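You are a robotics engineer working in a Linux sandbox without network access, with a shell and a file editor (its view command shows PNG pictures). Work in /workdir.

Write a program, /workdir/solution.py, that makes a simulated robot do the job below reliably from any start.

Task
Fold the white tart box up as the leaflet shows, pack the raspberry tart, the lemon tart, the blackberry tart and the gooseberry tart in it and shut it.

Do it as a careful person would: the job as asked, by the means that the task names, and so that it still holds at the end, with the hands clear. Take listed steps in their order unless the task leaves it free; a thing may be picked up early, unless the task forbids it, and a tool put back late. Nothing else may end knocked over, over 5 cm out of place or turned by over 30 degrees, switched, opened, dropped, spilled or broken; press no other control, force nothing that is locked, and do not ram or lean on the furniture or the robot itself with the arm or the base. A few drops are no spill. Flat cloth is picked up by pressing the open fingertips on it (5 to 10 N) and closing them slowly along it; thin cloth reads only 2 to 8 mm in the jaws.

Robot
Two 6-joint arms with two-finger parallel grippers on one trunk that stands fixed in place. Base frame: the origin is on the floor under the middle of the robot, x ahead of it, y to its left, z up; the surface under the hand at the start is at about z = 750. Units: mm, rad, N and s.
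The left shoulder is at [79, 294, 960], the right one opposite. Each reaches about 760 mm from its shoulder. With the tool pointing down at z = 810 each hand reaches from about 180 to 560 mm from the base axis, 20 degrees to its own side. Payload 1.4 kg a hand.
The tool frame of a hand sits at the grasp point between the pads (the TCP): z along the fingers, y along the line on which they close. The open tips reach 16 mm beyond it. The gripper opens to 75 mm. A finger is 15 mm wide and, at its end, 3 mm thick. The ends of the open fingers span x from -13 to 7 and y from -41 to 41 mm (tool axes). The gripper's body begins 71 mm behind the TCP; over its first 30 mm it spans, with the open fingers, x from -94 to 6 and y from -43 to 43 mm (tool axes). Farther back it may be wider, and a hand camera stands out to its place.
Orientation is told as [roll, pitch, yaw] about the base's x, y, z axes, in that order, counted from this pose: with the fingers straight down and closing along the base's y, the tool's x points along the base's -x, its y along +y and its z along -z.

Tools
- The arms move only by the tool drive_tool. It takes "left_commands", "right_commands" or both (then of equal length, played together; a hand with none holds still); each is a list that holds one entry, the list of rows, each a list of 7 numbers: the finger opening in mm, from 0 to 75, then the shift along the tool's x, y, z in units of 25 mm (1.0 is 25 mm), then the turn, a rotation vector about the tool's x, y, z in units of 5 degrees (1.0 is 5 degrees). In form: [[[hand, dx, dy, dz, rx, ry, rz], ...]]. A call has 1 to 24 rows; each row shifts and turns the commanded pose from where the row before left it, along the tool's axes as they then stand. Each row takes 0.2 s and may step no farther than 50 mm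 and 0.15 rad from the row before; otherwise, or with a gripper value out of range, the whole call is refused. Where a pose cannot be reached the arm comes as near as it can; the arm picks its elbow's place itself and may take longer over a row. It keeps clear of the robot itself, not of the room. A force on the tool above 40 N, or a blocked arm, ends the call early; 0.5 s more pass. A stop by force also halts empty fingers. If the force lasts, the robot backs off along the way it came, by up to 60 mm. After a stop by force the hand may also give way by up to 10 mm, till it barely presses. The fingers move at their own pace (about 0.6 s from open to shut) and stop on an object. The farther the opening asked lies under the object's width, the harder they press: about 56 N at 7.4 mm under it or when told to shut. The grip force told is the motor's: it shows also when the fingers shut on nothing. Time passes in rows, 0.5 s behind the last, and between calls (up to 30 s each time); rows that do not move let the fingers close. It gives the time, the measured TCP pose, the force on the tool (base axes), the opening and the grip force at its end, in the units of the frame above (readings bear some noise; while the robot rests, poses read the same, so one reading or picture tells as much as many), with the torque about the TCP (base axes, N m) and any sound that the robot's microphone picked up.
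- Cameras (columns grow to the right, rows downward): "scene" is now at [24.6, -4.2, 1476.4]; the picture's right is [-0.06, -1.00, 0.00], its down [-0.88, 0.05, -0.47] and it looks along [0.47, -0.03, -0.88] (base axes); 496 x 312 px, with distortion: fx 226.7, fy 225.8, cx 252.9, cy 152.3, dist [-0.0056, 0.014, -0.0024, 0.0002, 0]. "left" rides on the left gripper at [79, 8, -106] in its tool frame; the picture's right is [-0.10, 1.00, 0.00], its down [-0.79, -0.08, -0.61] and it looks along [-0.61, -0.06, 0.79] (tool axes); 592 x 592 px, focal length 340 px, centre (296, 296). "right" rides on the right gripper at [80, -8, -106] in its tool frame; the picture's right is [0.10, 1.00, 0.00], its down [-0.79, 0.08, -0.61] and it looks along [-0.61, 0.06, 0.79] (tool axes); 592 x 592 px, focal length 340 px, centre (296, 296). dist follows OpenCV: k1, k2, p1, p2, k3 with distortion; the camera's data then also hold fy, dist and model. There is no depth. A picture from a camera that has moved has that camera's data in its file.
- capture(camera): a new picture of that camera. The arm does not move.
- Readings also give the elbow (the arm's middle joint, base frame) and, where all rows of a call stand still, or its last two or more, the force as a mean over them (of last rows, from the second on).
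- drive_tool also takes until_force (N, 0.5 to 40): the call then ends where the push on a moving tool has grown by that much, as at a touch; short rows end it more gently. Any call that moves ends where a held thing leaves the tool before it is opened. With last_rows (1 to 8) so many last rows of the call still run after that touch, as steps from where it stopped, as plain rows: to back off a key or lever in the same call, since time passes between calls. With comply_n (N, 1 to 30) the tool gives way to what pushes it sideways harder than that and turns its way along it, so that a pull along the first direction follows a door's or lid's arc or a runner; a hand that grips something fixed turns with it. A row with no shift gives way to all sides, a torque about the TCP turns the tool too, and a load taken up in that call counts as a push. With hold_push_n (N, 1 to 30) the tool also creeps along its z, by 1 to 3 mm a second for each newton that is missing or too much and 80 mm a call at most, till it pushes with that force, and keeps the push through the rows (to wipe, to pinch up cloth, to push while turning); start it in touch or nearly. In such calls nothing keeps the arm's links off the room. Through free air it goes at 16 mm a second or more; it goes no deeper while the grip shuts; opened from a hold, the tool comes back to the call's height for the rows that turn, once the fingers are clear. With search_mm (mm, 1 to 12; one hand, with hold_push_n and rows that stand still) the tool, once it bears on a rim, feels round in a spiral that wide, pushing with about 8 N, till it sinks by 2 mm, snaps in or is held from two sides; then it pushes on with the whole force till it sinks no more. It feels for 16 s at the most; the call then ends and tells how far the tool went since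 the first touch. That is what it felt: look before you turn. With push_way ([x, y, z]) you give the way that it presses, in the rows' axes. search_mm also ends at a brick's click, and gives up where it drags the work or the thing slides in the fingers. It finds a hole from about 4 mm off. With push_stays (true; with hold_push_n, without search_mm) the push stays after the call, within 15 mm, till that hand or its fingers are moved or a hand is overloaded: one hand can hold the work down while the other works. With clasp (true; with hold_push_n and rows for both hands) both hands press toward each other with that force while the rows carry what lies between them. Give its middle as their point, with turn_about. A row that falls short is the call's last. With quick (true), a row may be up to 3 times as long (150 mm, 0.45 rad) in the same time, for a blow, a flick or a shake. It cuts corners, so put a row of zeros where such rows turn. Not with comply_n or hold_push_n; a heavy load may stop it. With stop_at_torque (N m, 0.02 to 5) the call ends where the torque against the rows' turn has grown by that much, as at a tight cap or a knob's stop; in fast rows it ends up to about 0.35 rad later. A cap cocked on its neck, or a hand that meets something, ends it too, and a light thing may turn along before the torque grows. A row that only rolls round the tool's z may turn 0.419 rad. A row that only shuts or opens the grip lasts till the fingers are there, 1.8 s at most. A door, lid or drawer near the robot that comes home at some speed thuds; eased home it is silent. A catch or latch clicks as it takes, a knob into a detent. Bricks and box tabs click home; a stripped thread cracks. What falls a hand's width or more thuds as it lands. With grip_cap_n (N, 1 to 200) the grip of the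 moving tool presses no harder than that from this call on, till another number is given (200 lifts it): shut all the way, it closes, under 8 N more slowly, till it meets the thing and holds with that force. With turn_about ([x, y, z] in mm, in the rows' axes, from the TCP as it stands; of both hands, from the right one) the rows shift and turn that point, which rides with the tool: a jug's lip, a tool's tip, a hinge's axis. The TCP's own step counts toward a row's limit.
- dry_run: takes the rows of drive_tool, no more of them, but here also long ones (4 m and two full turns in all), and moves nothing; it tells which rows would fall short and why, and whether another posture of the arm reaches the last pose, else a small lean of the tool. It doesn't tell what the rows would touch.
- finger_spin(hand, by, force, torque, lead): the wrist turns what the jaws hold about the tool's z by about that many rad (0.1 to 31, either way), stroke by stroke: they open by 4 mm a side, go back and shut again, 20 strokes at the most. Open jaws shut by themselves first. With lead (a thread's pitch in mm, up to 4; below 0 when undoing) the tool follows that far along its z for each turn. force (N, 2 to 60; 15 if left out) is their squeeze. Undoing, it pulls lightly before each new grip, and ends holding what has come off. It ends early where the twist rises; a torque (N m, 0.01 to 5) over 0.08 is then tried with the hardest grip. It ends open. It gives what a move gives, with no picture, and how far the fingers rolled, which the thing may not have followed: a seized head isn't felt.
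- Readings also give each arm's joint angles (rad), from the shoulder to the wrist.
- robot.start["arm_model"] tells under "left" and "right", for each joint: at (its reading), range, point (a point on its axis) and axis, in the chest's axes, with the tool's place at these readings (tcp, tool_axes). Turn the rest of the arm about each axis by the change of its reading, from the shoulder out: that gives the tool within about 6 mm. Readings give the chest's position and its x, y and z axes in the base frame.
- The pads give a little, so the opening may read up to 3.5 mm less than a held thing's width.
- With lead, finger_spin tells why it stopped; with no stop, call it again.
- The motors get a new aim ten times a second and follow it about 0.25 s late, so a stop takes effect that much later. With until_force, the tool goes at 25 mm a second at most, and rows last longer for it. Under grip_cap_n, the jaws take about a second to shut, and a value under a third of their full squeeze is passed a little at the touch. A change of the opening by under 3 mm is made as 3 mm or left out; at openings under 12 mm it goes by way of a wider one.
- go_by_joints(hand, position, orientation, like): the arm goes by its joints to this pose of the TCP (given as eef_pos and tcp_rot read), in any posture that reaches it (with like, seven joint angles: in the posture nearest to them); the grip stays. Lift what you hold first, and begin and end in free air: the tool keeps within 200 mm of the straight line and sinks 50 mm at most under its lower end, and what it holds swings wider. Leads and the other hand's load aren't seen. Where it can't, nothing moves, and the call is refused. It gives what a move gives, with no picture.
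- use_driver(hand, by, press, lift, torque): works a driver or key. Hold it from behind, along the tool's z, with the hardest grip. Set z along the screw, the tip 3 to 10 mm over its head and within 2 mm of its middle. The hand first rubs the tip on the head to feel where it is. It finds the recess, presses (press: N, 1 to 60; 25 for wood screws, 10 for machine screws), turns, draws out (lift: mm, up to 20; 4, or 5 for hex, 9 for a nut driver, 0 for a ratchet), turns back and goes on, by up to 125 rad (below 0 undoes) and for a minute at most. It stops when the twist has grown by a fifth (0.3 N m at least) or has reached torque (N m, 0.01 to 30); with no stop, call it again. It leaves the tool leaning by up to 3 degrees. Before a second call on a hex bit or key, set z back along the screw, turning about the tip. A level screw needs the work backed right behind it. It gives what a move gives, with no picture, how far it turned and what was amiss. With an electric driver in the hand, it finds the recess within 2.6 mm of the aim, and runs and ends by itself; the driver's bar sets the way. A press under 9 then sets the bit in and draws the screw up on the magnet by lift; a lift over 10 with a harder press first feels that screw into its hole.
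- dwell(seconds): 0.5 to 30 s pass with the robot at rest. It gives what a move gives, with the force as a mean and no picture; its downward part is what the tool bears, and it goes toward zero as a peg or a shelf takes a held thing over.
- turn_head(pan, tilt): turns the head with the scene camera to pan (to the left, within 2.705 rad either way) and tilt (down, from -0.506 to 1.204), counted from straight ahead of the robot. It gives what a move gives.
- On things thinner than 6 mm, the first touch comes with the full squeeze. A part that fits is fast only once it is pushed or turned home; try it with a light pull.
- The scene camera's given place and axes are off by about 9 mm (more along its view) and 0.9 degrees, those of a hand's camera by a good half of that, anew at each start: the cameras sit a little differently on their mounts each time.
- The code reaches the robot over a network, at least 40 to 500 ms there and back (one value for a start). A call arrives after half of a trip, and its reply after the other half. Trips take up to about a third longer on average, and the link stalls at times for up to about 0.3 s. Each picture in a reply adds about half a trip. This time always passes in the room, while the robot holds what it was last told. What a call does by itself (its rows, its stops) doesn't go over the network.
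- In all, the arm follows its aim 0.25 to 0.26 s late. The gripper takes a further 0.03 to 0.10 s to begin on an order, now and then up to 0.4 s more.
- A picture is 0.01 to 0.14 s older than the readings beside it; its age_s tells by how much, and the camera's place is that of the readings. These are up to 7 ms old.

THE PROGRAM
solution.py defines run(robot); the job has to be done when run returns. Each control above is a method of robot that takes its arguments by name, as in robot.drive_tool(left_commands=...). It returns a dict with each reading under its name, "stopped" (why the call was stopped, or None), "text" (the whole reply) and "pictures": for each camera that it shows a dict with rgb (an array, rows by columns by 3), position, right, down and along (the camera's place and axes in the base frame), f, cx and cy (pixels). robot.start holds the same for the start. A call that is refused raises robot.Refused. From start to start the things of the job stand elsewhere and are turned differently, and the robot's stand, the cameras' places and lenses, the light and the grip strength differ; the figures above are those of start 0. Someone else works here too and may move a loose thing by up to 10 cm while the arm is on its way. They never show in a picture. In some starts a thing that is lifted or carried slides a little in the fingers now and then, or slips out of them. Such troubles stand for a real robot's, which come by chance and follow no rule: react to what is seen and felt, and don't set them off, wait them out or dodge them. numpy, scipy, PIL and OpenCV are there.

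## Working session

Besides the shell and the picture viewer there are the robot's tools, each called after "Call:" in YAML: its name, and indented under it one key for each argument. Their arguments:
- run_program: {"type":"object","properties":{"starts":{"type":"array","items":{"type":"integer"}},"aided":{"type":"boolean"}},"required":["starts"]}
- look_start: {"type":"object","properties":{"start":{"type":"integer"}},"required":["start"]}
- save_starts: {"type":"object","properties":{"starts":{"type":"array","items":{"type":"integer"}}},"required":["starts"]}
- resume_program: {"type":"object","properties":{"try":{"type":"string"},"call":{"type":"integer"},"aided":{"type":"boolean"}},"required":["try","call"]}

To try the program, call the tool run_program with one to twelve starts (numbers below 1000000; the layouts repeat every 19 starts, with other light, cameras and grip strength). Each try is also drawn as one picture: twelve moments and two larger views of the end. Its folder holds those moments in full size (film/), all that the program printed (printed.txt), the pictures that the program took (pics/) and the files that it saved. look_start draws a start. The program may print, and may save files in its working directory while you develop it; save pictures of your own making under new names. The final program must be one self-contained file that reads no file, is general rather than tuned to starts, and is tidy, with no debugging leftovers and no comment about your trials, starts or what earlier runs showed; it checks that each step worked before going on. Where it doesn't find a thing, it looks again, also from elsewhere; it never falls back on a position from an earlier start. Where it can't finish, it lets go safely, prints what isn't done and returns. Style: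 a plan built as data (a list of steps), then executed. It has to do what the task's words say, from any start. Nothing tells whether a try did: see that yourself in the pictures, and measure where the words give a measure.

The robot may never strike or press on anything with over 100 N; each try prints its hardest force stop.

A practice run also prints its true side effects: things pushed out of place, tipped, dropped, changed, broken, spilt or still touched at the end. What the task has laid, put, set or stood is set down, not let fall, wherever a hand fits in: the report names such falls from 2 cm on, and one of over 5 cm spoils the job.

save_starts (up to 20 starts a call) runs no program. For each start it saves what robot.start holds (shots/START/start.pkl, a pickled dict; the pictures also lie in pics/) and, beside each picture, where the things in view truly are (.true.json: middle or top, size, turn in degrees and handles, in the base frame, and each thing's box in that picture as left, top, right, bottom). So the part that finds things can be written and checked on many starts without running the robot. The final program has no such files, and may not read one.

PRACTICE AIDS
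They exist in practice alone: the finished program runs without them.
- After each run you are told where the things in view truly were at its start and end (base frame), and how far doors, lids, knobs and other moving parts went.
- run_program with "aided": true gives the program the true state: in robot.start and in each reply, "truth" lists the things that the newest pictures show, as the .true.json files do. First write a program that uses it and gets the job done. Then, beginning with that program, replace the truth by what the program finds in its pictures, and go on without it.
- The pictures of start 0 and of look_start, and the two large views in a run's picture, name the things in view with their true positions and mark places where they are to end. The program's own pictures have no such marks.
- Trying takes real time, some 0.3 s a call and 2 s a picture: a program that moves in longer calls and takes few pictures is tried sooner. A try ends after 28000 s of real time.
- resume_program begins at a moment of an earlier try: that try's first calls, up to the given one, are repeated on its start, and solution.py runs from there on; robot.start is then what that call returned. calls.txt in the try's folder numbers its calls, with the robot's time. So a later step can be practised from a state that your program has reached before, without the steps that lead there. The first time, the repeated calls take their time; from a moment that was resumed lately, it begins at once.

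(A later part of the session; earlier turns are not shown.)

```bash
cd /workdir; for s in 45 48 55; do echo "-- $s"; ./S 118/$s 20 | awk '/^!!/{print; exit} {print}' | grep -v "^\* choose right" | sed -E 's/ (FWg|NW)[0-9]+//g' | cut -c1-112 | tail -24; done
```

```text
-- 45
 #547 r g[-12,-27,164] e[0,1,3] w0.0 G38 F[1,-5,0] B[355,-184,7] BW36 FL54 LID29
 #548 r g[-14,-15,121] e[1,2,4] w0.0 G38 F[-1,-2,3] B[355,-184,7] BW90 FL54 LID46
 #549 r g[-16,-12,95] e[1,3,5] w0.0 G38 F[0,0,4] B[355,-184,7] BW90 FL54 LID60
 #550 l g[0,141,54] e[-2,3,-4] w0.0 G42 F[1,-3,-4] B[355,-184,7] BW90 FL54 LID60
 #552 l g[0,78,149] e[0,-1,0] w73.9 G0 F[-2,9,-2] B[355,-184,7] BW90 FL54 LID61
 #553 l g[0,78,109] e[0,1,-1] w73.9 G0 F[0,-3,2] B[355,-184,7] BW90 FL54 LID68
 #554 r g[-16,-42,125] e[7,-2,3] w0.0 G38 F[1,1,-3] B[355,-184,7] BW90 FL54 LID68
 #555 r g[0,-132,70] e[3,0,3] w49.8 G0 F[-4,3,2] B[355,-184,7] BW90 FL54 LID68
 #556 r g[0,-97,40] e[-1,1,3] w49.8 G0 F[3,-4,-3] B[355,-184,7] BW90 FL54 LID68
 #558 l g[0,28,94] e[-4,8,-4] w62.6 G3 F[-2,16,1] B[358,-193,9] BW86 FL56 LID83
 #559 l g[0,43,56] e[2,-2,6] w62.5 G2 F[0,1,13] B[358,-193,9] BW87 FL-41 LID93
 #560 l g[0,54,55] e[3,-12,4] w73.0 G0 F[-2,8,2] B[356,-184,10] BW88 FL-10 LID91
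 #561 r g[0,-132,70] e[1,1,2] w49.8 G0 F[0,0,-3] B[356,-184,10] BW88 FL-10 LID91
 #562 l g[0,54,105] e[-1,-1,1] w73.0 G0 F[-3,10,-1] B[356,-184,10] BW86 FL-3 LID79
 #564 l g[-42,602,180] e[2,0,-1] w73.0 G0 F[3,1,1] B[356,-184,10] BW52 FL-2 LID56
 #565 r g[-168,-188,180] e[0,3,3] w74.8 G0 F[3,-1,2] B[356,-184,10] BW52 FL-2 LID56
 #567 r g[-184,-68,192] e[0,1,2] w74.8 G0 F[3,-1,2] B[356,-184,10] BW52 FL-2 LID56
? #568 locate failed r45 B[356,-184,10] BW52 FL-2 LID56
 #569 r g[-153,21,207] e[1,3,2] w74.8 G0 F[-1,-2,-2] B[356,-184,10] BW52 FL-2 LID56
? #570 locate failed r45 B[356,-184,10] BW52 FL-2 LID56
 #571 r g[-184,-180,180] e[1,2,3] w74.8 G0 F[0,1,0] B[356,-184,10] BW52 FL-2 LID56
= #572 scene r140 share0.87 len1452 moved[0,0,0] err[23,-6,0] cam[0,0,0] IW=99/92 BW=65/52 LID=44/56 FL=58/-2
* see_lid [65,44,58] B[356,-184,10] BW52 FL-2 LID56
!! shut the lid: the flap is not inside the front wall
-- 48
 #524 l g[0,111,64] e[-1,2,-2] w0.0 G41 F[-5,1,2] B[393,-85,-1] BW31 FL58 LID-2
 #525 l g[0,96,34] e[-1,-1,0] w0.0 G42 F[-4,2,4] B[393,-85,-1] BW31 FL58 LID-2
 #526 r g[-32,-313,93] e[-3,1,-1] w0.0 G40 F[-1,2,3] B[393,-85,-1] BW31 FL58 LID-2
 #528 r g[-10,-64,200] e[1,-1,-1] w0.0 G41 F[-2,-2,-2] B[393,-85,-1] BW31 FL58 LID13
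 #529 r g[-12,-27,164] e[0,-1,-2] w0.0 G40 F[-1,-1,5] B[392,-78,-2] BW31 FL58 LID30
 #530 r g[-14,-15,121] e[0,0,-1] w0.0 G41 F[-2,-2,4] B[392,-78,-2] BW90 FL58 LID48
 #531 r g[-16,-12,95] e[0,1,1] w0.0 G41 F[0,-2,4] B[392,-78,-2] BW90 FL58 LID62
 #532 l g[0,141,54] e[3,-1,-2] w0.0 G42 F[2,0,-2] B[392,-78,-2] BW90 FL58 LID62
 #533 l g[0,78,149] e[-4,-2,1] w73.9 G0 F[-5,5,-2] B[392,-78,-2] BW90 FL58 LID62
 #534 l g[0,78,109] e[-2,0,0] w73.9 G0 F[-1,0,3] B[392,-78,-2] BW90 FL58 LID66
 #535 r g[-16,-42,125] e[1,0,0] w0.0 G41 F[-1,1,-4] B[392,-78,-2] BW90 FL58 LID66
 #537 r g[0,-132,70] e[-1,0,-1] w49.6 G0 F[-6,2,0] B[392,-78,-2] BW90 FL58 LID66
 #538 r g[0,-97,40] e[-1,-1,-2] w49.6 G0 F[-4,-1,2] B[392,-78,-2] BW90 FL58 LID66
 #540 l g[0,28,94] e[-2,3,1] w62.7 G2 F[-4,15,6] B[392,-79,-2] BW85 FL115 LID72
 #541 l g[0,37,56] e[-2,-3,3] w63.0 G5 F[3,8,10] B[393,-82,-3]z760 BW87 FL114 LID90
 #542 l g[0,48,55] e[1,-18,12] w75.0 G0 F[-2,10,18] B[394,-85,-3]z761 BW87 FL104 LID88
 #543 r g[0,-132,70] e[0,0,-2] w49.6 G0 F[0,1,-2] B[394,-86,-3]z766 BW87 FL105 LID91
 #544 l g[0,48,105] e[-1,0,-2] w75.0 G0 F[1,-1,-3] B[390,-70,-2] BW85 FL81 LID72
 #545 l g[-176,473,180] e[1,0,-1] w75.0 G0 F[3,1,0] B[391,-69,-2] BW50 FL67 LID54
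 #546 r g[-163,-327,180] e[0,0,-1] w75.0 G0 F[3,0,0] B[391,-69,-2] BW50 FL67 LID54
 #548 r g[-177,-71,205] e[-1,-2,-3] w75.0 G0 F[1,0,2] B[391,-69,-2] BW50 FL67 LID54
= #549 hand r45 share0.87 len1412 moved[24,1,0] err[38,5,1] cam[0,0,-2] BW=47/50 LID=56/54 FL=58/67
* see_lid [47,56,58] B[391,-69,-2] BW50 FL67 LID54
!! shut the lid: the flap is not inside the front wall
-- 55
 #497 l g[0,96,34] e[-1,2,0] w50.0 G0 F[-7,0,2] B[412,-127,-11] BW31 FL58 LID-2
! travel share right 0.67
 #498 r g[-21,-320,93] e[1,-3,3] w0.0 G38 F[-2,3,1] B[412,-127,-11] BW31 FL58 LID-2
 #500 r g[-10,-64,200] e[0,-2,1] w0.0 G38 F[0,-1,-2] B[412,-127,-11] BW31 FL58 LID11
 #501 r g[-12,-27,164] e[-1,-1,1] w0.0 G38 F[0,-2,3] B[412,-127,-11] BW31 FL58 LID30
 #502 r g[-14,-15,121] e[-1,0,3] w0.0 G38 F[0,-2,3] B[412,-127,-11] BW90 FL58 LID47
 #503 r g[-16,-12,95] e[0,1,3] w0.0 G38 F[0,-1,3] B[412,-127,-11] BW90 FL58 LID60
 #504 l g[0,141,54] e[1,1,-2] w50.0 G0 F[1,0,-3] B[412,-127,-11] BW90 FL58 LID60
 #505 l g[0,78,149] e[-3,-1,0] w74.0 G0 F[-1,0,2] B[412,-127,-11] BW90 FL58 LID60
 #506 l g[0,78,109] e[-3,1,0] w74.0 G0 F[-1,0,3] B[412,-127,-11] BW90 FL58 LID67
 #507 r g[-16,-42,125] e[5,-1,2] w0.0 G38 F[0,2,-3] B[412,-127,-11] BW90 FL58 LID67
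 #508 r g[0,-132,70] e[3,-3,1] w50.3 G0 F[-3,1,2] B[412,-127,-11] BW90 FL58 LID67
 #509 r g[0,-97,40] e[0,-1,0] w50.3 G0 F[4,-1,-2] B[412,-127,-11] BW90 FL58 LID67
 #511 l g[0,28,94] e[-5,6,-5] w62.5 G2 F[-6,11,2] B[412,-130,-11] BW86 FL106 LID76
 #512 l g[0,41,56] e[-5,0,-4] w62.9 G4 F[4,2,4] B[411,-132,-11] BW87 FL105 LID90
 #513 l g[0,52,55] e[0,-21,9] w75.1 G0 F[-6,8,15] B[417,-133,-12]z764 BW87 FL103 LID91
 #514 r g[0,-132,70] e[0,-1,0] w50.3 G0 F[1,1,-3] B[417,-133,-12]z764 BW87 FL103 LID91
 #515 l g[0,52,105] e[-4,0,-6] w75.1 G0 F[1,-1,-4] B[415,-98,-14]z783 BW87 FL105 LID90
 #517 l g[-272,479,180] e[-2,0,-2] w75.1 G0 F[2,3,2] B[414,-98,-15] BW51 FL62 LID55
 #518 r g[-136,-309,180] e[1,0,1] w75.1 G0 F[0,1,0] B[414,-98,-15] BW51 FL62 LID55
 #521 r g[-177,-72,204] e[-1,-2,-2] w75.1 G0 F[1,2,2] B[414,-98,-15] BW51 FL62 LID55
= #522 hand r45 share0.92 len1124 moved[4,-2,0] err[9,8,2] cam[0,0,-1] BW=46/51 LID=55/55
* see_lid [46,55,58] B[414,-98,-15] BW51 FL62 LID55
!! shut the lid: the flap is not inside the front wall
```

```bash
cd /workdir && for s in 46 50 52 56; do echo "-- $s"; ./S 118/$s 20 | grep -A9 "l g\[0,78,109\]" | grep " l g" | sed -E 's/ (FWg|NW)[0-9]+//g' | cut -c1-112 | head -5; done; for s in 44 45 46 48 50 52 55 56; do ./S 118/$s 20 | grep -m1 "^\* choose left comfort.*96,34"; done; echo; ./S 118/55 20 | awk '/^!!/{n++} n==1' | grep -v "^\* choose right" | cut -c1-130 | head -24
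```

```text
-- 46
 #625 l g[0,78,109] e[-1,0,-3] w74.0 G0 F[-3,3,2] B[405,-87,-8] BW90 FL58 LID66
 #630 l g[0,28,94] e[-4,4,-2] w62.5 G2 F[-5,14,5] B[405,-87,-7] BW85 FL115 LID72
 #631 l g[0,39,56] e[-3,-3,0] w63.1 G6 F[5,7,8] B[405,-89,-8]z758 BW87 FL114 LID90
 #632 l g[0,50,55] e[0,-7,0] w73.0 G0 F[-6,6,1] B[406,-93,-8] BW89 FL90 LID90
 #634 l g[0,50,105] e[1,-2,-1] w72.9 G0 F[-3,4,-2] B[406,-92,-8] BW88 FL88 LID91
-- 50
 #572 l g[0,78,109] e[0,0,1] w73.8 G0 F[-1,0,2] B[439,-126,-7] BW90 FL57 LID65
 #577 l g[0,28,94] e[-3,8,-3] w62.6 G3 F[-5,14,4] B[439,-128,-7] BW85 FL111 LID74
 #578 l g[0,43,56] e[-3,-1,0] w63.2 G5 F[5,3,4] B[439,-130,-8] BW87 FL110 LID88
 #579 l g[0,53,55] e[2,-5,2] w74.8 G0 F[-5,7,2] B[445,-126,-8] BW87 FL88 LID91
 #581 l g[0,53,105] e[0,0,-1] w74.8 G0 F[0,-1,-2] B[445,-126,-8] BW87 FL88 LID91
-- 52
 #566 l g[0,78,109] e[1,0,-2] w73.7 G0 F[-6,6,0] B[381,-125,-2] BW90 FL54 LID66
 #572 l g[0,28,94] e[1,6,0] w62.6 G3 F[-5,15,6] B[382,-123,-3] BW84 FL116 LID71
 #573 l g[0,41,56] e[2,-2,1] w63.1 G6 F[3,7,7] B[383,-125,-4]z758 BW87 FL116 LID89
 #574 l g[0,51,55] e[3,-11,8] w73.6 G12 F[-2,7,11] B[383,-129,-4] BW87 FL99 LID85
 #576 l g[0,51,105] e[2,-1,-1] w75.0 G0 F[-5,6,-1] B[383,-129,-4] BW87 FL91 LID84
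-- 56
 #638 l g[0,78,109] e[2,-2,1] w74.1 G1 F[-1,-1,1] B[403,-234,0] BW90 FL57 LID67
 #643 l g[0,28,94] e[1,1,-1] w63.2 G5 F[-3,15,6] B[406,-239,0] BW85 FL112 LID74
 #644 l g[0,36,56] e[3,-3,3] w63.6 G8 F[1,2,4] B[408,-244,0] BW87 FL113 LID87
 #645 l g[0,46,55] e[5,-4,5] w72.9 G0 F[0,-1,2] B[414,-238,0] BW89 FL90 LID90
 #647 l g[0,46,105] e[1,5,-9] w72.9 G0 F[0,-1,1] B[414,-238,0] BW89 FL89 LID91
* choose left comfort25 cost4 z[0,-71,-71] x[-100,0,0] at[0,96,34] 
* choose left comfort21 cost5 z[34,-79,-51] x[-66,18,-72] at[0,96,34] 
* choose left comfort48 cost4 z[0,-84,-54] x[-100,0,0] at[0,96,34] 
* choose left comfort22 cost4 z[0,-84,-54] x[-100,0,0] at[0,96,34] 
* choose left comfort27 cost4 z[0,-84,-54] x[-100,0,0] at[0,96,34] 
* choose left comfort21 cost4 z[0,-71,-71] x[-100,0,0] at[0,96,34] 
* choose left comfort20 cost2 z[0,-71,-71] x[0,-71,71] at[0,96,34] 
* choose left comfort32 cost5 z[0,-84,-54] x[71,39,-59] at[0,96,34] 

!! shut the lid: the flap is not inside the front wall
 #523 r g[-182,-73,204] e[2,0,1] w75.1 G0 F[1,3,1] B[414,-98,-15] BW51 FL62 FWg98 LID55 NW98
 #524 r g[-204,-73,268] e[0,0,0] w75.1 G0 F[1,-3,-3] B[414,-98,-15] BW51 FL62 FWg98 LID55 NW98
 #526 r g[-120,-345,180] e[-1,-1,3] w75.1 G0 F[0,1,2] B[414,-98,-15] BW51 FL62 FWg98 LID55 NW98
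 #529 r g[-177,-72,204] e[-2,-3,-1] w75.1 G0 F[0,-2,-1] B[414,-98,-15] BW51 FL62 FWg98 LID55 NW98
= #530 hand r45 share0.98 len1096 moved[6,-2,0] err[11,8,2] cam[0,0,-1] BW=48/51 LID=52/55
 #532 r g[-122,-345,180] e[0,-2,2] w75.1 G0 F[-1,1,1] B[414,-98,-15] BW51 FL62 FWg98 LID55 NW98
 #533 l g[-89,82,282] e[0,0,-1] w75.1 G0 F[-5,3,-4] B[414,-98,-15] BW51 FL62 FWg98 LID55 NW98
= #534 hand r45 share0.94 len1156 moved[-7,2,-1] err[4,10,2] cam[0,0,3] NW=103/98 FWg=103/98
 #535 l g[-296,431,180] e[-1,1,-2] w75.1 G0 F[2,3,1] B[414,-98,-15] BW51 FL62 FWg98 LID55 NW98
 #536 r g[-89,-198,294] e[1,-3,2] w75.1 G0 F[-1,0,-3] B[414,-98,-15] BW51 FL62 FWg98 LID55 NW98
= #537 hand r45 share0.97 len1464 moved[-5,1,0] err[-1,11,1] cam[0,0,1] FL=62/62
* choose left comfort52 cost4 z[0,-84,-54] x[-100,0,0] at[0,96,34] 
 #538 r g[-103,-348,180] e[1,0,1] w75.1 G0 F[0,0,2] B[414,-98,-15] BW51 FL62 FWg98 LID55 NW98
 #539 l g[0,111,64] e[-2,2,-4] w0.0 G36 F[-7,-1,2] B[414,-98,-15] BW51 FL62 FWg98 LID55 NW98
 #540 l g[0,96,34] e[-2,2,-2] w0.0 G36 F[2,1,0] B[414,-98,-15] BW51 FL62 FWg98 LID55 NW98
 #542 r g[-21,-159,201] e[-1,-2,-2] w0.0 G40 F[2,-2,1] B[414,-98,-15] BW51 FL62 FWg98 LID55 NW98
 #544 r g[-10,30,141] e[13,10,27] w0.0 G40 F[-3,-4,13] B[432,-95,-10] BW51 FL77 FWg102 LID63 NW98
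 #545 r g[-21,-159,201] e[4,-2,7] w0.0 G40 F[0,3,-2] B[413,-116,-11] BW51 FL70 FWg100 LID48 NW98
```

```bash
cd /workdir && wc -l fin/* && cat fin/9_plan*
```

```text
   244 fin/1_chain.py
   137 fin/2_card.py
   333 fin/3_vision.py
   144 fin/4_room.py
   126 fin/5_arm.py
   323 fin/6_rig.py
   219 fin/7_holds.py
   888 fin/8_steps.py
    79 fin/9_plan.py
  2493 total
# ---------------------------------------------------------------- the plan

# wanted: the least angles that creases must keep for the step to count; moved: the creases that it may leave anywhere;
# look: how to see what a failed attempt has left, if the usual way does not serve.
Step = namedtuple("Step", "name action arguments wanted moved look", defaults=[(), {}, (), None])
EARS = ("far front ear", "far back ear", "near back ear", "near front ear")
PLAN = [
    Step("find the blank and the tarts", find_things),
    Step("learn the arms' errors", calibrate),
    Step("stand one side up", stand_sides, (1,), moved=SIDES),
    Step("stand the other side up", stand_sides, (2,), moved=SIDES),
    Step("turn the four ears in", fold_ears, (EARS,), dict.fromkeys(EARS, 60)),
    Step("raise the front wall", tip_box, ("front wall", 78, 96, 35, (390, -275, 5)), {"front wall": 24}),
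    Step("lock the inner wall", hem, moved=("front wall", "wall top", "inner wall")),
    Step("raise the back wall", raise_back_wall, (), {"back wall": 18}),
    Step("start the near wing", bend_wing, ("near wing",), {"near wing": 48}),
    *(Step(f"bend the {name}", bend_wing, (name,), {name: 72}) for name in WINGS[::-1]),
    *(Step(f"press the {name} in", press_wing, (name,), {name: 94}) for name in WINGS),
    Step("fold the flap in", fold_flap, ("flap", 96, SHUTTING_PLACE), {"flap": 44}),
    Step("set the box ready", make_ready),
    *(Step(f"pack the {name} tart", pack, (name,)) for name in FILLINGS),
    Step("see that all four are in", check_tarts),
    Step("shut the lid", shut_lid, look=see_lid),
]


def let_go(rig):
    """Opens the hands where they are and draws them back into free air."""
    for hand, arm in rig.arms.items():
        arm.holding = False
        if not rig.is_parked(hand):
            with suppress(Trouble):
                pose = rig.where(hand)
                wide = pose.but(width=min(max(pose.width + 14, 60), 75))
                rig.go(hand, pose.but(width=pose.width + 14), wide, rest=3, cap=200)
                rig.go(hand, wide.back(45), wide.back(45).but(shift=25 * EZ), speed=10)


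def recover(rig, step):
    """Lets go and looks how things stand; says whether that has become clear."""
    let_go(rig)
    names = [name for name in (*step.wanted, *step.moved) if name not in SIDES + EARS or rig.shape[name] < 77]
    unsure = {name: (-22 if name in EARS else 0, step.wanted.get(name, 74) + 28) for name in names}
    with suppress(Trouble):
        if step.look:
            step.look(rig)
        elif rig.tints:
            rig.survey(unsure)
            rig.inspect(unsure, 20, 6)
        return True
    return False


def carry_out(rig, step):
    """Tries a step until it is seen to have worked; says whether it has."""
    for attempt in range(5):
        rig.attempt = attempt
        try:
            step.action(rig, *step.arguments)
        except Trouble as trouble:
            print(f"{step.name}: {trouble}")
            if not (recover(rig, step) and step.wanted):
                continue
        if all(rig.shape[name] >= least - 2 * attempt for name, least in step.wanted.items()):
            return True
    return False


def run(robot):
    rig = Rig(robot)
    for i, step in enumerate(PLAN):
        if not carry_out(rig, step):
            let_go(rig)
            print("Not done:", "; ".join(rest.name for rest in PLAN[i:]))
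            break
    else:
        print("The box is folded, packed and shut.")
    with suppress(Trouble):
        rig.park(*HANDS)
```

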